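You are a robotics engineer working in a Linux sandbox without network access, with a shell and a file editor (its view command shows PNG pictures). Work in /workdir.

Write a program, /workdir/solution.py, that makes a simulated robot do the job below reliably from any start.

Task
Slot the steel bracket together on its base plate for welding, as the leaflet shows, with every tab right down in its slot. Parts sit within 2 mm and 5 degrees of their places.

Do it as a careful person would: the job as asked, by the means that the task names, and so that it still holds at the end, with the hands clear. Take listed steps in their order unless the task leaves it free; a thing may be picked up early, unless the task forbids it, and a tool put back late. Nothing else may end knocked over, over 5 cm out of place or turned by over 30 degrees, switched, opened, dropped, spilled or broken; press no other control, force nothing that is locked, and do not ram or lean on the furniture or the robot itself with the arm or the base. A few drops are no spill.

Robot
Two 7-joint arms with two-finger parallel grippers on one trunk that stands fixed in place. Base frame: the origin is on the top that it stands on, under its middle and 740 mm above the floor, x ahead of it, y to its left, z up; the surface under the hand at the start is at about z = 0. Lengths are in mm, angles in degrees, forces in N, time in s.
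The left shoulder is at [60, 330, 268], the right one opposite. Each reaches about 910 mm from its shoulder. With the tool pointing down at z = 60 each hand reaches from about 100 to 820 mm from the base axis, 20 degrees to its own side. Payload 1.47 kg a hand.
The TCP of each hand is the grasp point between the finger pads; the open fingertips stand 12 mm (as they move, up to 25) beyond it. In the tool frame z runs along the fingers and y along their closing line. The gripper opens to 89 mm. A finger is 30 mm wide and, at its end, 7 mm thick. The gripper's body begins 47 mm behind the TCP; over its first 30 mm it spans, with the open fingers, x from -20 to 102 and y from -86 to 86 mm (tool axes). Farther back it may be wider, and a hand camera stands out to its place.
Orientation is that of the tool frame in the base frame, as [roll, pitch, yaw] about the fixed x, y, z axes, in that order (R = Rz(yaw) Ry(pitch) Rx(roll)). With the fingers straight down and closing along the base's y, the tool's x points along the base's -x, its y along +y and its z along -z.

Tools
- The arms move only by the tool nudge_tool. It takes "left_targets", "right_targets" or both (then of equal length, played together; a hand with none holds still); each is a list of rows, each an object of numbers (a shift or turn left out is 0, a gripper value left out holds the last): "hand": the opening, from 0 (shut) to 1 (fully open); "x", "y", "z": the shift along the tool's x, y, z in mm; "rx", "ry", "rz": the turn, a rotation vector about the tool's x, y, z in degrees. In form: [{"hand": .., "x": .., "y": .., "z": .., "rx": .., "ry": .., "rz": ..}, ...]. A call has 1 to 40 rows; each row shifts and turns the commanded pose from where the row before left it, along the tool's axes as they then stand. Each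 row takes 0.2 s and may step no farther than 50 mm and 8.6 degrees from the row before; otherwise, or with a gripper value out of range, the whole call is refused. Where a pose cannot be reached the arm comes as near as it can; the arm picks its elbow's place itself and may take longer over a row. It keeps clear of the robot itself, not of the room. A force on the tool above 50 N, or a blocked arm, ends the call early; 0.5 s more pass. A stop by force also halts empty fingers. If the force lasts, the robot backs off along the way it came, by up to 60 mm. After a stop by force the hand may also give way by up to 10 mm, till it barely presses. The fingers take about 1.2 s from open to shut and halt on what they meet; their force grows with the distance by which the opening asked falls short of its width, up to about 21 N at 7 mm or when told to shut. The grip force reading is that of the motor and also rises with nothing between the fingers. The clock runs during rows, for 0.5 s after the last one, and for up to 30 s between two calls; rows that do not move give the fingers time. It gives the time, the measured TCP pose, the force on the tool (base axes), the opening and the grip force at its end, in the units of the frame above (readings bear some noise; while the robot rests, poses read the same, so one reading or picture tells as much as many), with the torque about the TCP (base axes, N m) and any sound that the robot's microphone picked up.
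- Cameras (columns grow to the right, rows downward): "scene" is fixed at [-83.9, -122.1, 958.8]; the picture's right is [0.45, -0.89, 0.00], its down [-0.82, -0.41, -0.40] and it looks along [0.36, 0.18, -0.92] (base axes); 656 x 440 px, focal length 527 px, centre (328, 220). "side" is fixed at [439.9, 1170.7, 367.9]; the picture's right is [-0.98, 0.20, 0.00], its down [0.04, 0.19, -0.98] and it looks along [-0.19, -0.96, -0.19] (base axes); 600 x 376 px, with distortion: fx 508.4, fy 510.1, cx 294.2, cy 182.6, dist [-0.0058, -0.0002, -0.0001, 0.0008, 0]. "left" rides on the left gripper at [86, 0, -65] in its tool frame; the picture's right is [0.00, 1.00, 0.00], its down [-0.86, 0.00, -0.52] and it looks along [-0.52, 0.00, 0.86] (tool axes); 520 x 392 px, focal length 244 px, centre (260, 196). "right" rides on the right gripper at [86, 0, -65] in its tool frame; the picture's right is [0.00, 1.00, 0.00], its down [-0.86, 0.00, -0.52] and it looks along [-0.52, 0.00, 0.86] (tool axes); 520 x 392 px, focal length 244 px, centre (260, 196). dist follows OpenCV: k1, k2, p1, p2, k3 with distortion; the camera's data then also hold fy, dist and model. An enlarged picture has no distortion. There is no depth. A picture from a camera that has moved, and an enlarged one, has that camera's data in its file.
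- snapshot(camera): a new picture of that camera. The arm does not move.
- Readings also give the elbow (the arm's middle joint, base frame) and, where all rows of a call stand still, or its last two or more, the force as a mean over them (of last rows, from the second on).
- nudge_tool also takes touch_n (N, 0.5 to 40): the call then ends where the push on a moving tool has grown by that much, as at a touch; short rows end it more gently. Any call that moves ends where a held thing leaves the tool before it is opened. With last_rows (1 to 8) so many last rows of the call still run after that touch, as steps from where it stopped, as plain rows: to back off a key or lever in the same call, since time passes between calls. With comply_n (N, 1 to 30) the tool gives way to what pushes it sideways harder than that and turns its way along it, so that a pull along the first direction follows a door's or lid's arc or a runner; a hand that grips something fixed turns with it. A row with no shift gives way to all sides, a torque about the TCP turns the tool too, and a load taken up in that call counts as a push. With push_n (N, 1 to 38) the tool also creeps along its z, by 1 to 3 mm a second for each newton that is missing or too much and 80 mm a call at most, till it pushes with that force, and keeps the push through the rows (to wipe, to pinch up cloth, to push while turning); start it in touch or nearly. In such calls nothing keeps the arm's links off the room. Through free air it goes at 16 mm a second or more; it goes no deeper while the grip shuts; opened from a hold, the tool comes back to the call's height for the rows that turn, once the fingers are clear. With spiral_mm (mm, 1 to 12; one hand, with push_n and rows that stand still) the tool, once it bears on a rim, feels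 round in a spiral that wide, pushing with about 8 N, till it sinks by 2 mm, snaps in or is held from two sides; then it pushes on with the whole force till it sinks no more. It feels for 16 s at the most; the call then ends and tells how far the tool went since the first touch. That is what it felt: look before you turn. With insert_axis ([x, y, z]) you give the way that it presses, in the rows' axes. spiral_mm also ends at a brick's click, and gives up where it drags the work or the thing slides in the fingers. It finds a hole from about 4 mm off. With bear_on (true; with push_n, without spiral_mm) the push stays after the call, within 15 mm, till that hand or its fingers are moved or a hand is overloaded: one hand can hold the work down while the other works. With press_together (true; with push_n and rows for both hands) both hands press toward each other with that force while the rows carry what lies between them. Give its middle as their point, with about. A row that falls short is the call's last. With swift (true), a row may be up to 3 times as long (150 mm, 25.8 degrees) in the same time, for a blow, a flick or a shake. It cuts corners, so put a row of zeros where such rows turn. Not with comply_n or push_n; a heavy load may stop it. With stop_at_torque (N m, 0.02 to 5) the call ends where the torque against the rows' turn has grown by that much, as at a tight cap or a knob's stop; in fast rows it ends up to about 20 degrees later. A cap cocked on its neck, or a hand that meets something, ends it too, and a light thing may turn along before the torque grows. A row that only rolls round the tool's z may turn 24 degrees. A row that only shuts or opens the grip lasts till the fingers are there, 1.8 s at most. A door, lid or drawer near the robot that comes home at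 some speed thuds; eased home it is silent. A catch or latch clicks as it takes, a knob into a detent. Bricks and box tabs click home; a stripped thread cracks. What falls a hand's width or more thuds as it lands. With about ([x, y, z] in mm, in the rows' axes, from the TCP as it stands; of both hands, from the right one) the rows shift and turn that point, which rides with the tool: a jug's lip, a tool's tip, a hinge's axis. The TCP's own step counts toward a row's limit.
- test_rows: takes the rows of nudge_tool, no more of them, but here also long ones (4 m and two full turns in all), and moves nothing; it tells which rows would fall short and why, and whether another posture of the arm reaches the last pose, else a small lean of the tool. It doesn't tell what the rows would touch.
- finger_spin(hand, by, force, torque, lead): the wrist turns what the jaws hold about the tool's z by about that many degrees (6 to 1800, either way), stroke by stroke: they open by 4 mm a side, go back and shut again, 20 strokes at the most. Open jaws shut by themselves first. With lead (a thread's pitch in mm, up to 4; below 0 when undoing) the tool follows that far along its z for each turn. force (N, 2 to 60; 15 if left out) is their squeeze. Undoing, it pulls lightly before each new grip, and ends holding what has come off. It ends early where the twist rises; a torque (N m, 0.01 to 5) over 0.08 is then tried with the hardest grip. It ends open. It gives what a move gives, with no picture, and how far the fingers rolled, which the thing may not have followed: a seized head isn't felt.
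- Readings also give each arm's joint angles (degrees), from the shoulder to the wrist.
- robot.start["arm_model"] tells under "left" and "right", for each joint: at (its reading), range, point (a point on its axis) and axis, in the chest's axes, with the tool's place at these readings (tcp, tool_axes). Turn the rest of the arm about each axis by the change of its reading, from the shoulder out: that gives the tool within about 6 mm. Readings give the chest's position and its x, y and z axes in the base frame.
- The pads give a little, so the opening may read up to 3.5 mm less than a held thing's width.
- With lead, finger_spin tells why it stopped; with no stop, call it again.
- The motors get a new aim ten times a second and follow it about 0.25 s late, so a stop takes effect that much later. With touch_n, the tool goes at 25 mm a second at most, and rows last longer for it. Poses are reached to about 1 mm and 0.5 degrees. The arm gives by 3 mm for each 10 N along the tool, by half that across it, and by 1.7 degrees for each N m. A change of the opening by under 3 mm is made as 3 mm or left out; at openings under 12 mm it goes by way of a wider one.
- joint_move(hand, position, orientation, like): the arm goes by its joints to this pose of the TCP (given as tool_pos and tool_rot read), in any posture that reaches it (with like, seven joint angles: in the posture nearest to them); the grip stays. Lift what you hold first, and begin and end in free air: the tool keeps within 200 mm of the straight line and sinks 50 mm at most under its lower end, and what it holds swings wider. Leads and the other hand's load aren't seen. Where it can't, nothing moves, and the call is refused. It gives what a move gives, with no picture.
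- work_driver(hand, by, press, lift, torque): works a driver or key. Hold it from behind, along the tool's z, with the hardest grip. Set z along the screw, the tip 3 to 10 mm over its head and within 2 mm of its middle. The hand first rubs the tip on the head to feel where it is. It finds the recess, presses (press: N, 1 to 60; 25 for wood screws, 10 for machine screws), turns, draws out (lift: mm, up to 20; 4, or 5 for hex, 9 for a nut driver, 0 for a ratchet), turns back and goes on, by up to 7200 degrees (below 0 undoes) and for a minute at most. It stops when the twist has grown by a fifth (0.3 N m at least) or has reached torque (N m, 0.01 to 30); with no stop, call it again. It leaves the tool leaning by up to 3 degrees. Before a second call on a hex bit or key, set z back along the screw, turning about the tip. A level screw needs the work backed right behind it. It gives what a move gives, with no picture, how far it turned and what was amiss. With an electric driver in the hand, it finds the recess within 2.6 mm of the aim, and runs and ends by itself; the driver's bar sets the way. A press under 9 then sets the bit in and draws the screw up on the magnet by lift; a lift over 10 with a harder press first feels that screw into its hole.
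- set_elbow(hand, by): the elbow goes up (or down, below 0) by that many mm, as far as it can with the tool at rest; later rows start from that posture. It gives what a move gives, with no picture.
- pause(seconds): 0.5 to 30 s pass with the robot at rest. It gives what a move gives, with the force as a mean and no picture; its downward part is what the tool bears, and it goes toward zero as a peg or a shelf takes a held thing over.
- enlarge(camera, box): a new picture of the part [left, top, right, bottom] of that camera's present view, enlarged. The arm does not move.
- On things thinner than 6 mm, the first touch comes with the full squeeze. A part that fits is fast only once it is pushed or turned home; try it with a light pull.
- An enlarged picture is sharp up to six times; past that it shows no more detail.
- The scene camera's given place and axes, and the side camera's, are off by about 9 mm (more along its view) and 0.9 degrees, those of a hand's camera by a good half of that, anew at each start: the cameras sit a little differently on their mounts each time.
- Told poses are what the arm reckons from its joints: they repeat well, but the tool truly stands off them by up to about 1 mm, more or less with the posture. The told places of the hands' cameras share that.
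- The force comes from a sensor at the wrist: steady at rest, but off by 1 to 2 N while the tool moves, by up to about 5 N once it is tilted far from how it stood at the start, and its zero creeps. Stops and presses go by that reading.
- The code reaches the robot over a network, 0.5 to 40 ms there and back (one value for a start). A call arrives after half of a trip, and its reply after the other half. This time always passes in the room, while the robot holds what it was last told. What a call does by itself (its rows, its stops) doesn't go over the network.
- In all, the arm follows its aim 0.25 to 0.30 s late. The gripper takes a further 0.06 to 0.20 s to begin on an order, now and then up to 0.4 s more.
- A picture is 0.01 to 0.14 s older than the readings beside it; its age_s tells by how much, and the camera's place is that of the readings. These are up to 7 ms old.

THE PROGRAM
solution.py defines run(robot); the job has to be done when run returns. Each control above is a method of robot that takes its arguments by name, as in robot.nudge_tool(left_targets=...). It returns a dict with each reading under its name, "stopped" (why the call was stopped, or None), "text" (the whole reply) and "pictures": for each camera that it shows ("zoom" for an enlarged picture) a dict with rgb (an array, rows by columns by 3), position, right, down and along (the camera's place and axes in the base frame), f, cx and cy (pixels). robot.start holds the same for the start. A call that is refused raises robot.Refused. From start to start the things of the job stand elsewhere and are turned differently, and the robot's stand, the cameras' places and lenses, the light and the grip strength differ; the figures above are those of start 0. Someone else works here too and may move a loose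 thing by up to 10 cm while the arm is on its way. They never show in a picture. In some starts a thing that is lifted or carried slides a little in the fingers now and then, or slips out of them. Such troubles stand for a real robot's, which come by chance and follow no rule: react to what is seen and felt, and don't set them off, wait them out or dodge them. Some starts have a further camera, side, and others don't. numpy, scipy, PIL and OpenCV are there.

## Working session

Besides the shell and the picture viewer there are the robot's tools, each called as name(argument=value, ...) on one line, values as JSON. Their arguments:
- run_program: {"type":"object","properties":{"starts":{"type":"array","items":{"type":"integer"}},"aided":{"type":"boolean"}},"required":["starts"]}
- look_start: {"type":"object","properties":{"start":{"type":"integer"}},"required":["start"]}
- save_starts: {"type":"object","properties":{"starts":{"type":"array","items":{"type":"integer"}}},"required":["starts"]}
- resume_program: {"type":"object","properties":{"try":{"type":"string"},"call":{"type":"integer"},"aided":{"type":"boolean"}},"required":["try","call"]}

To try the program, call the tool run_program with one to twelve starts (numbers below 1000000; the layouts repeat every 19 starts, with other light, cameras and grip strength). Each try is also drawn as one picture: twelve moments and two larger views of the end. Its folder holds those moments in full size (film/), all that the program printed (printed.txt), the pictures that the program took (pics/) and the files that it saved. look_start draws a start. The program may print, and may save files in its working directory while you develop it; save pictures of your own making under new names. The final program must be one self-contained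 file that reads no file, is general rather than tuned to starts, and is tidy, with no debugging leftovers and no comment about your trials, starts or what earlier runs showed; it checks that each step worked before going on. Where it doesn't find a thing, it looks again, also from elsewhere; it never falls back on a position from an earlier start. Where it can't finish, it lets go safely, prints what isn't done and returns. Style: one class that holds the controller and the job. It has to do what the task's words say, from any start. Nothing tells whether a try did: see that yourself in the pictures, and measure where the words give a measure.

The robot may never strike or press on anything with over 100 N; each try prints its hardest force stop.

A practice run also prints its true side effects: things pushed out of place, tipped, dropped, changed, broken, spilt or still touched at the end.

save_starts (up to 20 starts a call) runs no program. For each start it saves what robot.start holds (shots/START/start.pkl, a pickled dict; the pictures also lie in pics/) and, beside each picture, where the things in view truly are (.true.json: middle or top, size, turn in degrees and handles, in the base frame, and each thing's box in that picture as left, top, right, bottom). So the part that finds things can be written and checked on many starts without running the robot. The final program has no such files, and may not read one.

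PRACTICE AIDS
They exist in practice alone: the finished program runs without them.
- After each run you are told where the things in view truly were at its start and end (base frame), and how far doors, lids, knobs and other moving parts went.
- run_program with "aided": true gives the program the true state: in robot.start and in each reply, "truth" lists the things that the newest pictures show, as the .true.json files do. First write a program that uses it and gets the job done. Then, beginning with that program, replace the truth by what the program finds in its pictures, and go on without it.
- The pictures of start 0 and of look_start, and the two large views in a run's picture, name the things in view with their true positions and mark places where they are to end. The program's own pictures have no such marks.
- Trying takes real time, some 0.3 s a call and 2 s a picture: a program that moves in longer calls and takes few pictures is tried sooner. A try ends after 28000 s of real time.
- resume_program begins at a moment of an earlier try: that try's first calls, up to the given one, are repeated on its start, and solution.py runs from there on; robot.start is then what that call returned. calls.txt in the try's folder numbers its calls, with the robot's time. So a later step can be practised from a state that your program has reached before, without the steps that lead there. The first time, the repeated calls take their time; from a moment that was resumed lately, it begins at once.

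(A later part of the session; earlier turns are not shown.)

run_program(starts=[12,13,14,15,16,17,18,19,20,21,22,23], aided=true)

```text
start 12: the program ran to its end; ended at 526 s after 293 calls; force stops 0; side effects: none; picture: runs/014_start12/film.png
truly, at the start (base frame, mm): slotted base plate middle [202.0, 57.0, 5.0], turned -134.0 degrees; long web middle [260.0, 215.0, 40.0], turned 0.0 degrees; cross rib middle [260.0, 265.0, 44.0], turned 0.0 degrees; end plate middle [260.0, 315.0, 29.0], turned 0.0 degrees; cross rib middle [260.0, -115.0, 44.0], turned 0.0 degrees; end plate middle [260.0, -165.0, 29.0], turned 0.0 degrees; top plate middle [300.0, -250.0, 16.0], turned 0.0 degrees; round boss middle [379.0, -88.0, 15.0], turned -86.0 degrees; leaflet middle [562.0, 46.0, 133.0], turned -92.0 degrees; parts bin middle [600.0, -420.0, 35.0], turned -87.0 degrees; arc screen middle [780.0, 50.0, 194.0], turned 0.0 degrees
truly, at the end (base frame, mm): slotted base plate middle [202.0, 57.0, 5.0], turned -134.0 degrees; long web middle [202.0, 57.0, 35.0], turned 46.0 degrees; cross rib middle [219.0, 75.0, 39.0], turned -44.0 degrees; end plate middle [254.0, 109.0, 24.0], turned -44.0 degrees; cross rib middle [185.0, 39.0, 39.0], turned -44.0 degrees; end plate middle [150.0, 4.0, 24.0], turned -45.0 degrees; top plate middle [202.0, 57.0, 74.0], turned 46.0 degrees; round boss middle [202.0, 57.0, 86.0], turned -86.0 degrees; parts bin middle [600.0, -420.0, 35.0], turned -87.0 degrees; parts bin middle [600.0, 520.0, 35.0], turned -93.0 degrees

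start 13: the program ran to its end; ended at 531 s after 354 calls; force stops 0; side effects: none; picture: runs/014_start13/film.png
truly, at the start (base frame, mm): slotted base plate middle [260.0, 79.0, 5.0], turned -56.0 degrees; long web middle [260.0, 215.0, 40.0], turned 0.0 degrees; cross rib middle [260.0, 265.0, 44.0], turned 0.0 degrees; end plate middle [260.0, 315.0, 29.0], turned 0.0 degrees; cross rib middle [260.0, -115.0, 44.0], turned 0.0 degrees; end plate middle [260.0, -165.0, 29.0], turned 0.0 degrees; top plate middle [300.0, -250.0, 16.0], turned 0.0 degrees; round boss middle [136.0, -180.0, 15.0], turned -166.0 degrees; leaflet middle [533.0, 9.0, 133.0], turned -89.0 degrees; parts bin middle [600.0, -420.0, 35.0], turned -87.0 degrees; arc screen middle [780.0, 50.0, 194.0], turned 0.0 degrees; parts bin middle [600.0, 520.0, 35.0], turned -93.0 degrees
truly, at the end (base frame, mm): slotted base plate middle [260.0, 79.0, 5.0], turned -56.0 degrees; long web middle [260.0, 79.0, 35.0], turned 124.0 degrees; cross rib middle [246.0, 99.0, 39.0], turned 34.0 degrees; end plate middle [219.0, 140.0, 24.0], turned 34.0 degrees; cross rib middle [274.0, 58.0, 39.0], turned 34.0 degrees; end plate middle [301.0, 18.0, 24.0], turned 34.0 degrees; top plate middle [260.0, 79.0, 74.0], turned -56.0 degrees; round boss middle [260.0, 79.0, 86.0], turned -161.0 degrees; parts bin middle [600.0, -420.0, 35.0], turned -87.0 degrees; parts bin middle [600.0, 520.0, 35.0], turned -93.0 degrees

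start 14: the program ran to its end; ended at 520 s after 291 calls; force stops 0; side effects: none; picture: runs/014_start14/film.png
truly, at the start (base frame, mm): slotted base plate middle [224.0, 46.0, 5.0], turned 66.0 degrees; long web middle [260.0, 215.0, 40.0], turned 0.0 degrees; cross rib middle [260.0, 265.0, 44.0], turned 0.0 degrees; end plate middle [260.0, 315.0, 29.0], turned 0.0 degrees; cross rib middle [260.0, -115.0, 44.0], turned 0.0 degrees; end plate middle [260.0, -165.0, 29.0], turned 0.0 degrees; top plate middle [300.0, -250.0, 16.0], turned 0.0 degrees; round boss middle [420.0, -303.0, 15.0], turned 11.0 degrees; leaflet middle [520.0, 34.0, 133.0], turned -100.0 degrees; parts bin middle [600.0, -420.0, 35.0], turned -87.0 degrees; arc screen middle [780.0, 50.0, 194.0], turned 0.0 degrees
truly, at the end (base frame, mm): slotted base plate middle [224.0, 46.0, 5.0], turned 66.0 degrees; long web middle [224.0, 46.0, 35.0], turned 65.0 degrees; cross rib middle [234.0, 69.0, 39.0], turned -24.0 degrees; end plate middle [255.0, 113.0, 24.0], turned -24.0 degrees; cross rib middle [214.0, 23.0, 39.0], turned -24.0 degrees; end plate middle [193.0, -21.0, 24.0], turned -24.0 degrees; top plate middle [224.0, 47.0, 74.0], turned -114.0 degrees; round boss middle [224.0, 47.0, 86.0], turned 17.0 degrees; parts bin middle [600.0, -420.0, 35.0], turned -87.0 degrees; parts bin middle [600.0, 520.0, 35.0], turned -93.0 degrees

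start 15: the program ran to its end; ended at 153 s after 107 calls; force stops 0; side effects: none; picture: runs/014_start15/film.png
truly, at the start (base frame, mm): slotted base plate middle [250.0, 88.0, 5.0], turned -33.0 degrees; long web middle [260.0, 215.0, 40.0], turned 0.0 degrees; cross rib middle [260.0, 265.0, 44.0], turned 0.0 degrees; end plate middle [260.0, 315.0, 29.0], turned 0.0 degrees; cross rib middle [260.0, -115.0, 44.0], turned 0.0 degrees; end plate middle [260.0, -165.0, 29.0], turned 0.0 degrees; top plate middle [300.0, -250.0, 16.0], turned 0.0 degrees; round boss middle [218.0, -203.0, 15.0], turned 96.0 degrees; leaflet middle [521.0, 95.0, 133.0], turned -97.0 degrees; arc screen middle [780.0, 50.0, 194.0], turned 0.0 degrees; parts bin middle [600.0, -420.0, 35.0], turned -87.0 degrees; parts bin middle [600.0, 520.0, 35.0], turned -93.0 degrees
truly, at the end (base frame, mm): slotted base plate middle [250.0, 88.0, 5.0], turned -33.0 degrees; long web middle [243.0, 112.0, 13.0], turned -18.0 degrees; cross rib middle [260.0, 265.0, 44.0], turned 0.0 degrees; end plate middle [260.0, 315.0, 29.0], turned 0.0 degrees; cross rib middle [260.0, -115.0, 44.0], turned 0.0 degrees; end plate middle [260.0, -165.0, 29.0], turned 0.0 degrees; top plate middle [300.0, -250.0, 16.0], turned 0.0 degrees; round boss middle [218.0, -203.0, 15.0], turned 96.0 degrees; parts bin middle [600.0, -420.0, 35.0], turned -87.0 degrees; parts bin middle [600.0, 520.0, 35.0], turned -93.0 degrees
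Not finished: no long web is to be seen

start 16: the program ran to its end; ended at 529 s after 293 calls; force stops 0; side effects: none; picture: runs/014_start16/film.png
truly, at the start (base frame, mm): slotted base plate middle [276.0, 18.0, 5.0], turned -12.0 degrees; long web middle [260.0, 215.0, 40.0], turned 0.0 degrees; cross rib middle [260.0, 265.0, 44.0], turned 0.0 degrees; end plate middle [260.0, 315.0, 29.0], turned 0.0 degrees; cross rib middle [260.0, -115.0, 44.0], turned 0.0 degrees; end plate middle [260.0, -165.0, 29.0], turned 0.0 degrees; top plate middle [300.0, -250.0, 16.0], turned 0.0 degrees; round boss middle [266.0, -317.0, 15.0], turned -165.0 degrees; leaflet middle [544.0, 115.0, 133.0], turned -85.0 degrees; arc screen middle [780.0, 50.0, 194.0], turned 0.0 degrees; parts bin middle [600.0, -420.0, 35.0], turned -87.0 degrees
truly, at the end (base frame, mm): slotted base plate middle [276.0, 18.0, 5.0], turned -12.0 degrees; long web middle [276.0, 18.0, 35.0], turned -12.0 degrees; cross rib middle [252.0, 24.0, 39.0], turned 78.0 degrees; end plate middle [204.0, 34.0, 24.0], turned 77.0 degrees; cross rib middle [301.0, 13.0, 39.0], turned -102.0 degrees; end plate middle [348.0, 3.0, 24.0], turned -102.0 degrees; top plate middle [276.0, 19.0, 74.0], turned -12.0 degrees; round boss middle [276.0, 19.0, 86.0], turned -163.0 degrees; parts bin middle [600.0, -420.0, 35.0], turned -87.0 degrees; parts bin middle [600.0, 520.0, 35.0], turned -93.0 degrees

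start 17: the program ran to its end; ended at 549 s after 325 calls; force stops 0; side effects: none; picture: runs/014_start17/film.png
truly, at the start (base frame, mm): slotted base plate middle [318.0, 97.0, 5.0], turned 127.0 degrees; long web middle [310.0, 265.0, 40.0], turned 0.0 degrees; cross rib middle [310.0, 315.0, 44.0], turned 0.0 degrees; end plate middle [310.0, 365.0, 29.0], turned 0.0 degrees; cross rib middle [310.0, -65.0, 44.0], turned 0.0 degrees; end plate middle [310.0, -115.0, 29.0], turned 0.0 degrees; top plate middle [350.0, -200.0, 16.0], turned 0.0 degrees; round boss middle [160.0, -202.0, 15.0], turned -31.0 degrees; leaflet middle [586.0, 225.0, 133.0], turned -102.0 degrees; parts bin middle [650.0, -370.0, 35.0], turned -87.0 degrees; arc screen middle [830.0, 100.0, 194.0], turned 0.0 degrees
truly, at the end (base frame, mm): slotted base plate middle [318.0, 97.0, 5.0], turned 127.0 degrees; long web middle [318.0, 97.0, 35.0], turned -53.0 degrees; cross rib middle [303.0, 117.0, 39.0], turned 37.0 degrees; end plate middle [273.0, 156.0, 24.0], turned 37.0 degrees; cross rib middle [333.0, 77.0, 39.0], turned 37.0 degrees; end plate middle [363.0, 39.0, 24.0], turned 37.0 degrees; top plate middle [318.0, 97.0, 74.0], turned -53.0 degrees; round boss middle [318.0, 97.0, 86.0], turned 21.0 degrees; leaflet middle [586.0, 225.0, 133.0], turned -102.0 degrees

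start 18: the program ran to its end; ended at 554 s after 296 calls; force stops 0; side effects: none; picture: runs/014_start18/film.png
truly, at the start (base frame, mm): slotted base plate middle [224.0, 32.0, 5.0], turned 148.0 degrees; long web middle [260.0, 215.0, 40.0], turned 0.0 degrees; cross rib middle [260.0, 265.0, 44.0], turned 0.0 degrees; end plate middle [260.0, 315.0, 29.0], turned 0.0 degrees; cross rib middle [260.0, -115.0, 44.0], turned 0.0 degrees; end plate middle [260.0, -165.0, 29.0], turned 0.0 degrees; top plate middle [300.0, -250.0, 16.0], turned 0.0 degrees; round boss middle [434.0, -122.0, 15.0], turned 9.0 degrees; leaflet middle [514.0, 134.0, 133.0], turned -93.0 degrees; arc screen middle [780.0, 50.0, 194.0], turned 0.0 degrees
truly, at the end (base frame, mm): slotted base plate middle [224.0, 32.0, 5.0], turned 148.0 degrees; long web middle [224.0, 32.0, 35.0], turned -32.0 degrees; cross rib middle [203.0, 45.0, 39.0], turned 59.0 degrees; end plate middle [161.0, 71.0, 24.0], turned 58.0 degrees; cross rib middle [245.0, 19.0, 39.0], turned -122.0 degrees; end plate middle [287.0, -6.0, 24.0], turned -122.0 degrees; top plate middle [224.0, 33.0, 74.0], turned -32.0 degrees; round boss middle [224.0, 33.0, 86.0], turned -22.0 degrees; parts bin middle [600.0, -420.0, 35.0], turned -87.0 degrees; parts bin middle [600.0, 520.0, 35.0], turned -93.0 degrees; leaflet middle [514.0, 134.0, 133.0], turned -93.0 degrees

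start 19: the program ran to its end; ended at 619 s after 410 calls; force stops 0; side effects: none; picture: runs/014_start19/film.png
truly, at the start (base frame, mm): slotted base plate middle [199.0, 29.0, 5.0], turned 83.0 degrees; long web middle [260.0, 215.0, 40.0], turned 0.0 degrees; cross rib middle [260.0, 265.0, 44.0], turned 0.0 degrees; end plate middle [260.0, 315.0, 29.0], turned 0.0 degrees; cross rib middle [260.0, -115.0, 44.0], turned 0.0 degrees; end plate middle [260.0, -165.0, 29.0], turned 0.0 degrees; top plate middle [300.0, -247.0, 16.0], turned -6.0 degrees; round boss middle [87.0, -220.0, 15.0], turned 50.0 degrees; leaflet middle [548.0, 167.0, 133.0], turned -88.0 degrees; arc screen middle [780.0, 50.0, 194.0], turned 0.0 degrees; parts bin middle [600.0, -420.0, 35.0], turned -87.0 degrees
truly, at the end (base frame, mm): slotted base plate middle [199.0, 29.0, 5.0], turned 83.0 degrees; long web middle [199.0, 28.0, 35.0], turned 83.0 degrees; cross rib middle [202.0, 53.0, 39.0], turned -7.0 degrees; end plate middle [209.0, 102.0, 24.0], turned -7.0 degrees; cross rib middle [196.0, 4.0, 39.0], turned -7.0 degrees; end plate middle [190.0, -45.0, 24.0], turned -7.0 degrees; top plate middle [303.0, -223.0, 13.0], turned 0.0 degrees; round boss middle [87.0, -220.0, 15.0], turned 50.0 degrees; parts bin middle [600.0, -420.0, 35.0], turned -87.0 degrees; parts bin middle [600.0, 520.0, 35.0], turned -93.0 degrees; leaflet middle [548.0, 167.0, 133.0], turned -88.0 degrees
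Not finished: the top plate could not be picked up

start 20: the program ran to its end; ended at 523 s after 284 calls; force stops 0; side effects: none; picture: runs/014_start20/film.png
truly, at the start (base frame, mm): slotted base plate middle [240.0, 79.0, 5.0], turned 162.0 degrees; long web middle [310.0, 265.0, 40.0], turned 0.0 degrees; cross rib middle [310.0, 315.0, 44.0], turned 0.0 degrees; end plate middle [310.0, 365.0, 29.0], turned 0.0 degrees; cross rib middle [310.0, -65.0, 44.0], turned 0.0 degrees; end plate middle [310.0, -115.0, 29.0], turned 0.0 degrees; top plate middle [350.0, -200.0, 16.0], turned 0.0 degrees; round boss middle [431.0, 118.0, 15.0], turned 106.0 degrees; leaflet middle [584.0, 86.0, 133.0], turned -91.0 degrees
truly, at the end (base frame, mm): slotted base plate middle [240.0, 79.0, 5.0], turned 162.0 degrees; long web middle [240.0, 79.0, 35.0], turned -18.0 degrees; cross rib middle [216.0, 87.0, 39.0], turned 72.0 degrees; end plate middle [170.0, 102.0, 24.0], turned 72.0 degrees; cross rib middle [264.0, 72.0, 39.0], turned -108.0 degrees; end plate middle [310.0, 57.0, 24.0], turned -108.0 degrees; top plate middle [240.0, 79.0, 74.0], turned -18.0 degrees; round boss middle [240.0, 79.0, 86.0], turned 103.0 degrees

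start 21: the program ran to its end; ended at 552 s after 345 calls; force stops 0; side effects: none; picture: runs/014_start21/film.png
truly, at the start (base frame, mm): slotted base plate middle [284.0, 95.0, 5.0], turned -91.0 degrees; long web middle [310.0, 265.0, 40.0], turned 0.0 degrees; cross rib middle [310.0, 315.0, 44.0], turned 0.0 degrees; end plate middle [310.0, 365.0, 29.0], turned 0.0 degrees; cross rib middle [310.0, -65.0, 44.0], turned 0.0 degrees; end plate middle [310.0, -115.0, 29.0], turned 0.0 degrees; top plate middle [357.0, -196.0, 16.0], turned -1.0 degrees; round boss middle [121.0, 74.0, 15.0], turned 91.0 degrees; leaflet middle [589.0, 35.0, 133.0], turned -87.0 degrees
truly, at the end (base frame, mm): slotted base plate middle [284.0, 95.0, 5.0], turned -91.0 degrees; long web middle [284.0, 94.0, 35.0], turned 89.0 degrees; cross rib middle [284.0, 120.0, 39.0], turned -1.0 degrees; end plate middle [285.0, 168.0, 24.0], turned -1.0 degrees; cross rib middle [284.0, 70.0, 39.0], turned -1.0 degrees; end plate middle [283.0, 21.0, 24.0], turned -1.0 degrees; top plate middle [358.0, -172.0, 13.0], turned 1.0 degrees; round boss middle [121.0, 74.0, 15.0], turned 91.0 degrees
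Not finished: the top plate could not be picked up

start 22: the program ran to its end; ended at 154 s after 107 calls; force stops 0; side effects: none; picture: runs/014_start22/film.png
truly, at the start (base frame, mm): slotted base plate middle [310.0, 112.0, 5.0], turned 124.0 degrees; long web middle [310.0, 265.0, 40.0], turned 0.0 degrees; cross rib middle [310.0, 315.0, 44.0], turned 0.0 degrees; end plate middle [310.0, 365.0, 29.0], turned 0.0 degrees; cross rib middle [310.0, -65.0, 44.0], turned 0.0 degrees; end plate middle [310.0, -115.0, 29.0], turned 0.0 degrees; top plate middle [359.0, -201.0, 16.0], turned -1.0 degrees; round boss middle [159.0, -216.0, 15.0], turned -166.0 degrees; leaflet middle [577.0, 41.0, 133.0], turned -83.0 degrees; parts bin middle [650.0, -370.0, 35.0], turned -87.0 degrees; arc screen middle [830.0, 100.0, 194.0], turned 0.0 degrees
truly, at the end (base frame, mm): slotted base plate middle [310.0, 112.0, 5.0], turned 124.0 degrees; long web middle [344.0, 213.0, 20.0], turned 8.0 degrees; cross rib middle [310.0, 315.0, 44.0], turned 0.0 degrees; end plate middle [310.0, 365.0, 29.0], turned 0.0 degrees; cross rib middle [310.0, -65.0, 44.0], turned 0.0 degrees; end plate middle [310.0, -115.0, 29.0], turned 0.0 degrees; top plate middle [359.0, -201.0, 16.0], turned -1.0 degrees; round boss middle [159.0, -216.0, 15.0], turned -166.0 degrees
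Not finished: no long web is to be seen

start 23: the program ran to its end; ended at 540 s after 300 calls; force stops 0; side effects: none; picture: runs/014_start23/film.png
truly, at the start (base frame, mm): slotted base plate middle [280.0, -40.0, 5.0], turned -166.0 degrees; long web middle [210.0, 165.0, 40.0], turned 0.0 degrees; cross rib middle [210.0, 215.0, 44.0], turned 0.0 degrees; end plate middle [210.0, 265.0, 29.0], turned 0.0 degrees; cross rib middle [210.0, -165.0, 44.0], turned 0.0 degrees; end plate middle [210.0, -215.0, 29.0], turned 0.0 degrees; top plate middle [250.0, -300.0, 16.0], turned 0.0 degrees; round boss middle [111.0, -124.0, 15.0], turned 147.0 degrees; leaflet middle [512.0, 17.0, 133.0], turned -88.0 degrees; parts bin middle [550.0, -470.0, 35.0], turned -87.0 degrees; arc screen middle [730.0, 0.0, 194.0], turned 0.0 degrees
truly, at the end (base frame, mm): slotted base plate middle [280.0, -40.0, 5.0], turned -166.0 degrees; long web middle [280.0, -39.0, 35.0], turned 14.0 degrees; cross rib middle [304.0, -33.0, 39.0], turned 104.0 degrees; end plate middle [352.0, -21.0, 24.0], turned 104.0 degrees; cross rib middle [256.0, -45.0, 39.0], turned -76.0 degrees; end plate middle [208.0, -58.0, 24.0], turned -76.0 degrees; top plate middle [280.0, -39.0, 74.0], turned 14.0 degrees; round boss middle [280.0, -39.0, 86.0], turned -137.0 degrees; parts bin middle [550.0, -470.0, 35.0], turned -87.0 degrees; parts bin middle [550.0, 470.0, 35.0], turned -93.0 degrees
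```

```bash
cd /workdir && ls && cat build.sh && wc -l src/* dev/* && python3 dev/summ.py 014
```

```text
build.sh
dev
pics
runs
shots
solution.py
src
start0
#!/bin/bash
cd /workdir
python3 - "$1" <<'P'
import sys
parts=[open(f'src/{n}.py').read().strip('\n') for n in ('a_geometry','b_parts','c_vision','d_controller')]
text='\n\n\n'.join(parts)+'\n'
if sys.argv[1]=='final':
    text=''.join(l for l in text.splitlines(True) if '#DBG' not in l)
else:
    text+=open('dev/debug.py').read()
open('solution.py','w').write(text)
compile(text,'solution.py','exec')
print(len(text.splitlines()),'lines')
P
  159 src/a_geometry.py
   31 src/b_parts.py
  172 src/c_vision.py
  523 src/d_controller.py
   38 dev/base.py
   45 dev/debug.py
    9 dev/draw.py
   19 dev/e1.py
   20 dev/e2.py
   29 dev/e3.py
   38 dev/e4.py
   25 dev/e5.py
   22 dev/e6.py
    8 dev/ed.py
   12 dev/mont.py
   14 dev/off.py
   10 dev/rect.py
    7 dev/slides.py
   19 dev/summ.py
   15 dev/t1.py
   23 dev/t2.py
   14 dev/t3.py
   46 dev/t4.py
   18 dev/t5.py
   17 dev/t6.py
   19 dev/t7.py
   23 dev/t8.py
  266 dev/vis.py
 1641 total
014_start12 confirm [0.66, 0.69, 0.7] base [0.64, 0.64] held [0.58, 0.62, 0.63] touches 3 spirals 1 noway 0 cal ['0.85', '0.84']
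014_start13 confirm [0.66, 0.67, 0.67] base [0.73, 0.73] held [0.62, 0.69, 0.69] touches 2 spirals 1 noway 0 cal ['2.00', '0.78']
014_start14 confirm [0.64, 0.66, 0.67] base [0.63, 0.64] held [0.6, 0.62, 0.67] touches 1 spirals 0 noway 0 cal ['0.84', '1.22']
014_start15 confirm [0.69, 0.75, 0.8] base [] held [] touches 0 spirals 0 noway 0 cal ['1.20', '0.42']
      80    play left 9  [249.4  87.8 164.3 179.6  -0.2 146.3] [0.  0.3 0.2] 0.00 stopped in row 7 (left hand): the held thing left the tool; the commanded pose is now the measured one
      80 EVENT ('long web', [243.0, 112.0, 13.0], -18.0, 90)
014_start16 confirm [0.59, 0.6, 0.63] base [0.54, 0.56] held [0.54, 0.61, 0.63] touches 3 spirals 0 noway 0 cal ['1.37', '1.46']
014_start17 confirm [0.65, 0.68, 0.7] base [0.71, 0.72] held [0.66, 0.67, 0.67] touches 5 spirals 1 noway 0 cal ['2.17', '1.05']
      slide 304 50 end plate 0.69 -1.16 -2.69 3.9 err 0
      slide 430 68 top plate 0.69 0.78 -8.42 1.26 err 0
      slide 458 72 top plate 0.67 0.66 -10.81 1.79 err 0
014_start18 confirm [0.63, 0.63, 0.64] base [0.57, 0.59] held [0.58, 0.6, 0.61] touches 10 spirals 4 noway 0 cal ['1.07', '0.58']
014_start19 confirm [0.38, 0.39, 0.39] base [0.66, 0.69] held [0.67, 0.67, 0.69] touches 2 spirals 1 noway 0 cal ['1.08', '1.53']
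      291    play left 14  [ 282.5  315.5   94.6 -180.     0.1 -179.8] [ 0.2  0.3 -0.3] 0.00 stopped in row 6 (left hand): the held thing left the tool; the commanded pose is now the measured one
      454    play right 16  [ 300.6 -246.   107.2 -179.8    0.3  174.5] [-0.5  1.1  0.2] 24.40 stopped in row 11 (right hand): the held thing left the tool; the commanded pose is now the measured one
      291 EVENT ('end plate', [265.0, 315.0, 29.0], 0.0, 0)
      454 EVENT ('top plate', [303.0, -223.0, 13.0], 0.0, 19)
014_start20 confirm [0.64, 0.67, 0.67] base [0.68, 0.7] held [0.61, 0.63, 0.65] touches 3 spirals 1 noway 0 cal ['0.88', '2.01']
014_start21 confirm [0.52, 0.53, 0.54] base [0.73, 0.73] held [0.6, 0.65, 0.74] touches 1 spirals 0 noway 0 cal ['0.86', '0.84']
      426    play right 16  [ 357.3 -195.    87.8  180.     0.2  178.9] [ 0.8  0.1 -0.1] 16.40 stopped in row 9 (right hand): the held thing left the tool; the commanded pose is now the measured one
      426 EVENT ('top plate', [358.0, -172.0, 13.0], 1.0, 18)
      slide 251 41 cross rib 0.78 -1.81 -2.53 3.64 err 0
      slide 316 50 end plate 0.75 -0.84 -1.44 3.15 err 0
014_start22 confirm [0.66, 0.75, 0.79] base [] held [] touches 0 spirals 0 noway 0 cal ['0.62', '0.69']
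      81    play left 20  [ 309.8  208.   163.7  179.5    0.2 -133. ] [-0.5 -0.2  0.5] 0.00 stopped in row 8 (left hand): the held thing left the tool; the commanded pose is now the measured one
      81 EVENT ('long web', [344.0, 213.0, 20.0], 8.0, 95) ('cross rib', [310.0, 315.0, 44.0], 0.0, 0)
014_start23 confirm [0.63, 0.64, 0.65] base [0.06, 0.12] held [0.49, 0.51, 0.58] touches 3 spirals 1 noway 0 cal ['1.32', '2.03']
      slide 94 17 long web 0.76 -0.15 -2.01 -0.67 err 2
```

```bash
cd /workdir && cat src/a_geometry.py src/b_parts.py src/c_vision.py
```

```text
"""Fits up the steel bracket on its base plate: long web, cross ribs, end plates, top plate, round boss.

Every part is found by fitting its edge model to pictures of the hand cameras, which are first calibrated on
the base plate. A held part is lined up with its slots in one picture that shows both, and eased down by touch.
Lengths are in mm, angles in degrees, forces in N; poses are 4 x 4 matrices.
"""
from types import SimpleNamespace

import cv2
import numpy as np
from scipy.ndimage import gaussian_filter1d, maximum_filter
from scipy.optimize import least_squares
from scipy.spatial.transform import Rotation

# ---------------------------------------------------------------- poses


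def pose(place=(0, 0, 0), turn=None):
    T = np.eye(4)
    T[:3, 3] = place
    if turn is not None:
        T[:3, :3] = turn
    return T


def posed(place=(0, 0, 0), roll=0.0, pitch=0.0, yaw=0.0):
    return pose(place, Rotation.from_euler("xyz", [roll, pitch, yaw], degrees=True).as_matrix())


def twist(v):
    return pose(v[:3], Rotation.from_rotvec(np.array(v[3:], float), degrees=True).as_matrix())


def untwist(T):
    return np.r_[T[:3, 3], Rotation.from_matrix(T[:3, :3]).as_rotvec(degrees=True)]


def inv(T):
    return pose(-T[:3, :3].T @ T[:3, 3], T[:3, :3].T)


def apply(T, points):
    return np.asarray(points, float) @ T[:3, :3].T + T[:3, 3]


def raised(T, by):
    return pose((0, 0, by)) @ T


def yaw_of(T):
    return float(np.degrees(np.arctan2(T[1, 0], T[0, 0])))


def wrap(angle):
    return (angle + 180) % 360 - 180


def apart(A, B):
    """The level distance between two poses."""
    return float(np.linalg.norm(A[:2, 3] - B[:2, 3]))


# ---------------------------------------------------------------- edge models

CELL = 0.25


def box(x, y, width, height):
    return [(x + a * width / 2, y + b * height / 2) for a, b in ((-1, -1), (1, -1), (1, 1), (-1, 1))]


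def circle(x, y, diameter, sides=36):
    turns = np.arange(sides) * 2 * np.pi / sides
    return list(zip(x + diameter / 2 * np.cos(turns), y + diameter / 2 * np.sin(turns)))


def mirrored(half):
    return half + [(-u, v) for u, v in reversed(half)]


def tab(middle, width, length=8.5, chamfer=1.5):
    a, b = middle - width / 2, middle + width / 2
    return [(a, 0), (a, chamfer - length), (a + chamfer, -length),
            (b - chamfer, -length), (b, chamfer - length), (b, 0)]


def loop_edges(loop, low, high, spacing):
    """Points on the edges of a drawn-out loop: place, direction, normals of both faces, and whether it is sharp."""
    sides = np.roll(loop, -1, 0) - loop
    lengths = np.linalg.norm(sides, axis=1)
    sides = sides / lengths[:, None]
    normals = np.c_[sides[:, 1], -sides[:, 0]]

    def spread(length):
        count = max(1, int(length / spacing))
        return (np.arange(count) + 0.5) / count * length

    rows = []
    for i, corner in enumerate(loop):
        for level, up in ((low, -1), (high, 1)):
            rows += [[*(corner + s * sides[i]), level, *sides[i], 0, *normals[i], 0, 0, 0, up, 1]
                     for s in spread(lengths[i])]
        sharp = normals[i] @ normals[i - 1] < 0.93
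        rows += [[*corner, low + s, 0, 0, 1, *normals[i], 0, *normals[i - 1], 0, sharp] for s in spread(high - low)]
    return rows


def prism(loops, low, high, upright=False, spacing=1.5):
    """An outline with holes, drawn out between two levels along z (along y when upright)."""
    loops = [np.array(loop, float) for loop in loops]
    axes = [0, 2, 1] if upright else [0, 1, 2]
    corner, far = np.r_[loops[0].min(0), low], np.r_[loops[0].max(0), high]
    solid = np.zeros(np.ceil((far - corner)[1::-1] / CELL).astype(int) + 1, np.uint8)
    cv2.fillPoly(solid, [np.round((loop - corner[:2]) / CELL * 16).astype(np.int32) for loop in loops], 1, shift=4)
    solid = cv2.erode(solid, np.ones((3, 3), np.uint8), borderValue=0) > 0
    rows = []
    for k, loop in enumerate(loops):
        anticlockwise = cv2.contourArea(loop.astype(np.float32), True) > 0
        rows += loop_edges(loop if anticlockwise == (k == 0) else loop[::-1], low, high, spacing)
    columns = [start + axis for start in (0, 3, 6, 9) for axis in axes] + [12]
    return SimpleNamespace(axes=axes, corner=corner, far=far, solid=solid, edges=np.array(rows)[:, columns])


def model(name, prisms, **facts):
    edges = np.concatenate([p.edges for p in prisms])
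    return SimpleNamespace(name=name, prisms=prisms, points=edges[:, :3], tangents=edges[:, 3:6],
                           faces=(edges[:, 6:9], edges[:, 9:12]), sharp=edges[:, 12] > 0, far=edges[:, 2].max(),
                           radius=np.linalg.norm(edges[:, :2], axis=1).max(), **facts)


def hidden_by(part, T, points, eye):
    """Which of the points the part at T hides from the eye."""
    points, eye = apply(inv(T), points), apply(inv(T), eye)
    hidden = np.zeros(len(points), bool)
    for p in part.prisms:
        start = points[:, p.axes]
        ray = eye[p.axes] - start
        ray[np.abs(ray) < 1e-9] = 1e-9
        a, b = (p.corner + 0.15 - start) / ray, (p.far - 0.15 - start) / ray
        enter, leave = np.maximum(np.minimum(a, b).max(1), 0), np.minimum(np.maximum(a, b).min(1), 1)
        through = enter < leave
        steps = enter[through, None] + (leave - enter)[through, None] * np.linspace(0, 1, 40)
        inside = start[through, None, :2] + steps[..., None] * ray[through, None, :2]
        cells = np.round((inside - p.corner[:2]) / CELL).astype(int)
        hidden[through] |= p.solid[cells[..., 1], cells[..., 0]].any(1)
    return hidden


def visible(part, T, eye, others, above):
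    """Indices of the part's edge points, higher than the given level of the part, that show from the eye."""
    sight = apply(inv(T), eye) - part.points
    a, b = ((sight * face).sum(1) > 0 for face in part.faces)
    points = apply(T, part.points)
    keep = np.flatnonzero(np.where(part.sharp, a | b, a ^ b) & (part.points[:, 2] > above))
    for other, place in [(part, T), *others]:
        keep = keep[~hidden_by(other, place, points[keep], eye)]
    return keep


# ---------------------------------------------------------------- the parts
# A part's origin is the middle of the face that it stands on when fitted; the base plate's is on its top.
# rest: height of the origin where the part is kept; cover: level of the part up to which it is hidden there;
# grip: place along the part and height of the fingertips; width: what the fingers close on;
# stages: heights over the seat at which it meets the work, from the first on; seats: in the base plate's frame.

SLOT = 6.7
BASE = model("base plate", [prism(
    [box(0, 0, 190, 130)] + [box(a * 48, 0, 20.7, SLOT) for a in (-1, 1)]
    + [hole for a in (-1, 1) for b in (-1, 1)
       for hole in (box(a * 25, b * 32, SLOT, 20.7), box(a * 74, b * 19, SLOT, 14.7), circle(a * 58, b * 49, 11, 18))],
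    -10, 0, spacing=2.0)], rest=10.0, cover=-3, turn_step=2)
WEB = model("long web", [prism([mirrored(
    tab(48, 20) + [(70, 0), (70, 30), (40, 60), (29.9, 60), (28.4, 58.5), (28.4, 29.5), (21.6, 29.5), (21.6, 58.5),
                   (20.1, 60)])], -3, 3, upright=True)],
    rest=14.8, cover=11, turn_step=3, grip=(0, 34), width=6, stages=(8.5,), seats=[posed()])
RIB = model("cross rib", [prism([mirrored(
    [(3.4, 30.5), (3.4, 1.5), (4.9, 0)] + tab(32, 20) + [(50, 0), (50, 12), (27, 60), (10, 60), (10, 66), (8.5, 67.5)]
)], -3, 3, upright=True)],
    rest=14.8, cover=11, turn_step=4, grip=(-23, 29), width=6, stages=(60, 29.5, 8.5),
    seats=[posed((a * 25, 0, 0), yaw=90) for a in (-1, 1)])
END = model("end plate", [prism([mirrored(tab(19, 14) + [(32, 0), (32, 28), (24, 36)])], -3, 3, True, 1.0)],
            rest=14.8, cover=11, turn_step=4, grip=(-23, 13), width=6, stages=(8.5,),
            seats=[posed((a * 74, 0, 0), yaw=90) for a in (-1, 1)])
TOP = model("top plate", [prism(
    [box(0, 0, 92, 56), box(-25, 0, SLOT, 20.7), box(25, 0, SLOT, 20.7), circle(0, 0, 18.7)], 0, 8)],
    rest=12.0, cover=2, turn_step=3, grip=(0, -8), width=56, stages=(7.5,), seats=[posed((0, 0, 60))])
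BOSS = model("round boss", [prism([circle(0, 0, 32, 72), circle(0, 0, 12.6)], 0, 21.3),
                            prism([circle(0, 0, 18), circle(0, 0, 12)], -7, 0)],
             rest=7.0, cover=2, turn_step=180, grip=(0, 3), width=32, stages=(7,), seats=[posed((0, 0, 68))])

# ---------------------------------------------------------------- pictures


def make_view(picture, camera, blind=()):
    """A picture with the pose of its camera; blind lists convex bodies (their corners) that block the sight."""
    rgb = np.asarray(picture["rgb"], np.float32)
    view = SimpleNamespace(rgb=rgb, camera=camera, f=picture["f"], field=edge_field(rgb),
                           centre=np.array([picture["cx"], picture["cy"]]) - 0.5)
    clear = np.zeros(rgb.shape[:2], np.uint8)
    clear[4:-4, 4:-4] = 1
    for corners in blind:
        cv2.fillConvexPoly(clear, cv2.convexHull(np.round(project(view, corners)).astype(np.int32)), 0)
    view.clear = clear
    return view


def project(view, points):
    seen = apply(inv(view.camera), points)
    return view.centre + view.f * seen[..., :2] / np.maximum(seen[..., 2:], 5.0)


def sample(image, pixels, how=cv2.INTER_LINEAR):
    grid = pixels if pixels.ndim == 3 else pixels[None]
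    values = cv2.remap(image, grid.astype(np.float32), None, how)
    return values if pixels.ndim == 3 else values[0]


def edge_field(rgb, blur=0.9):
    """Per pixel, the direction across the nearest edge as a vector of twice its angle, of length 1 when clear."""
    smooth = cv2.GaussianBlur(rgb, (0, 0), blur)
    gx, gy = cv2.Sobel(smooth, -1, 1, 0) / 8, cv2.Sobel(smooth, -1, 0, 1) / 8
    xx, yy, xy = (cv2.GaussianBlur((a * b).sum(2), (0, 0), 0.7) for a, b in ((gx, gx), (gy, gy), (gx, gy)))
    power = xx + yy
    return np.dstack([xx - yy, 2 * xy]) / (power + 6 * np.median(power[power > 0]) + 4)[..., None]


def doubled(normals):
    return np.stack([normals[..., 0] ** 2 - normals[..., 1] ** 2, 2 * normals[..., 0] * normals[..., 1]], -1)


def outline(view, part, T, others=(), above=-np.inf):
    """The part's edge points in the picture: their indices, their pixels and the normals across the edges."""
    keep = visible(part, T, view.camera[:3, 3], others, above)
    if len(keep) == 0:
        return keep, np.zeros((0, 2)), np.zeros((0, 2))
    pixels = project(view, apply(T, part.points[keep]))
    along = project(view, apply(T, part.points[keep] + 0.1 * part.tangents[keep])) - pixels
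    length = np.linalg.norm(along, axis=1)
    good = (sample(view.clear, pixels, cv2.INTER_NEAREST) > 0) & (length > 0.3 * np.median(length))
    return keep[good], pixels[good], along[good, ::-1] * (1, -1) / length[good, None]


def support(views, part, T, others=(), above=-np.inf, least=0.08):
    """How well the pictures bear out the part at T: near 1 with every edge there, near 0 with none.

    Edges of the rarer direction count for half, however few they are. least is the share of the part's edges
    that has to be in sight for a full score.
    """
    total = count = 0
    for view in views:
        keep, pixels, normals = outline(view, part, T, others, above)
        if len(keep):
            found = (sample(view.field, pixels) * doubled(normals)).sum(1)
            weights = (normals @ np.linalg.eigh(normals.T @ normals)[1]) ** 2
            total += len(keep) * np.mean(found @ weights / (weights.sum(0) + 0.5))
            count += len(keep)
    return float(total / max(count, least * part.sharp.sum()))


def edges_across(view, pixels, normals, reach):
    """Offsets and strengths of the four clearest colour steps along each normal."""
    offsets = np.arange(-np.ceil(reach) - 3, np.ceil(reach) + 3.1, 0.5)
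    strip = pixels[:, None] + offsets[:, None] * normals[:, None]
    strip = np.clip(strip, 2, np.array(view.clear.shape[::-1]) - 3)
    profile = np.mean([sample(view.rgb, strip + s * normals[:, None, ::-1] * (1, -1)) for s in range(-2, 3)], 0)
    slope = np.linalg.norm(gaussian_filter1d(profile, 1.6, axis=1, order=1, mode="nearest"), axis=2) * 2
    before, here, after = slope[:, :-2], slope[:, 1:-1], slope[:, 2:]
    noise = float(np.clip(np.percentile(slope, 20), 0.4, 1.2))
    peak = (here > before) & (here >= after) & (here > 2.5 * noise) & (np.abs(offsets[1:-1]) <= reach)
    place = offsets[1:-1] + np.clip(0.25 * (before - after) / np.minimum(before - 2 * here + after, -1e-6), -1, 1)
    strength = np.where(peak, here, 0)
    strength /= strength + 0.35 * strength.max(1, keepdims=True) + 4 * noise
    best = np.argsort(-strength, 1)[:, :4]
    return np.take_along_axis(place, best, 1), np.take_along_axis(strength, best, 1)


def fit(views, part, guess, slack, reach, others=(), above=-np.inf, start=None):
    """Moves the part's model onto the edges in the pictures.

    slack is how far the guess may be off along and about the part's axes, reach how far an edge is looked for.
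    """
    slack = np.array(slack, float)
    shift = np.zeros(6) if start is None else untwist(inv(guess) @ start)
    for span in (reach, reach / 2, reach / 4, 0, 0):
        T, rows = guess @ twist(shift), []
        for view in views:
            keep, pixels, normals = outline(view, part, T, others, above)
            if len(keep) == 0:
                continue
            width = max(span * view.f / np.linalg.norm(T[:3, 3] - view.camera[:3, 3]), 2.5)
            slope = [((project(view, apply(guess @ twist(shift + 0.01 * e), part.points[keep])) - pixels)
                      * normals).sum(1) / 0.01 for e in np.eye(6)]
            rows.append((np.transpose(slope), np.full(len(keep), width), *edges_across(view, pixels, normals, width)))
        if not rows:
            break
        slope, widths, places, strengths = (np.concatenate(column) for column in zip(*rows))
        step = np.zeros(6)
        for narrow in np.repeat([0.6, 0.45, 0.33, 0.25], 3):
            sigma = (widths * narrow)[:, None]
            miss = places - (slope @ step)[:, None]
            pull = strengths * np.exp(-0.5 * (miss / sigma) ** 2)
            pull /= (pull.sum(1, keepdims=True) + 0.15) * 4 * sigma ** 2
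            step += np.linalg.solve(slope.T @ (slope * pull.sum(1)[:, None]) + np.diag(slack ** -2),
                                    slope.T @ (pull * miss).sum(1) - (shift + step) / slack ** 2)
        shift += step
    return guess @ twist(shift)


def from_above(view, area, z, cell):
    """The picture as seen from straight above on the plane at height z, and where it is valid."""
    xs, ys = np.arange(area[0], area[1], cell), np.arange(area[2], area[3], cell)
    pixels = project(view, np.stack([*np.meshgrid(xs, ys), np.full((len(ys), len(xs)), z)], -1))
    scale = cell * view.f / max(view.camera[2, 3] - z, 50)
    rgb = cv2.GaussianBlur(view.rgb, (0, 0), 0.35 * scale) if scale > 1.5 else view.rgb
    return sample(rgb, pixels), sample(view.clear, pixels, cv2.INTER_NEAREST)


def candidates(views, part, rest, area, count, cell=1.25):
    """The likeliest poses of a part that rests in the area (x from, to, y from, to), by its level top edges."""
    upward = np.maximum(part.faces[0][:, 2], part.faces[1][:, 2]) > 0.99
    tops = np.flatnonzero(upward & (np.abs(part.tangents[:, 2]) < 0.01) & part.sharp)
    heights = np.round(part.points[tops, 2], 1)
    layers = []
    for height in np.unique(heights):
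        total, seen = 0, 0
        for view in views:
            rgb, valid = from_above(view, area, rest + height, cell)
            valid = cv2.erode(valid, np.ones((5, 5), np.uint8))[..., None].astype(np.float32)
            if valid.any():
                total, seen = total + edge_field(rgb, 0.7) * valid, seen + valid
        if np.ndim(total):
            layers.append((tops[heights == height], total / np.maximum(seen, 1)))
    if not layers:
        return []
    half = int(np.linalg.norm(part.points[tops, :2], axis=1).max() / cell) + 2
    yaws, scores = np.arange(0, 180, part.turn_step), []
    for yaw in yaws:
        turn, score = posed(yaw=yaw), 0
        for members, field in layers:
            column, row = (np.round(apply(turn, part.points[members])[:, :2] / cell).astype(int) + half).T
            wanted = -doubled(apply(turn, part.tangents[members]))
            for channel in (0, 1):
                kernel = np.zeros((2 * half + 1, 2 * half + 1), np.float32)
                np.add.at(kernel, (row, column), wanted[:, channel])
                score = score + cv2.filter2D(field[..., channel], -1, kernel, borderType=cv2.BORDER_CONSTANT)
        scores.append(score)
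    best, turns = np.max(scores, 0), np.argmax(scores, 0)
    rows, columns = np.nonzero(best == maximum_filter(best, 7))
    order = np.argsort(-best[rows, columns])[:count]
    return [posed((area[0] + c * cell, area[2] + r * cell, rest), yaw=yaws[turns[r, c]])
            for r, c in zip(rows[order], columns[order])]


def clutter_round(view, place, radius=130, cell=3):
    """Places round a spot of the bench where the picture shows something other than the bare top."""
    area = (place[0] - radius, place[0] + radius, place[1] - radius, place[1] + radius)
    rgb, valid = from_above(view, area, 18, cell)
    hue = rgb / (rgb.sum(2, keepdims=True) + 30)
    whole = view.rgb[view.clear > 0]
    bare = np.median(whole / (whole.sum(1, keepdims=True) + 30), 0)
    rows, columns = np.nonzero((np.linalg.norm(hue - bare, axis=2) > 0.07) & (valid > 0))
    return np.c_[area[0] + columns * cell, area[2] + rows * cell, np.full(len(rows), 18)]
```

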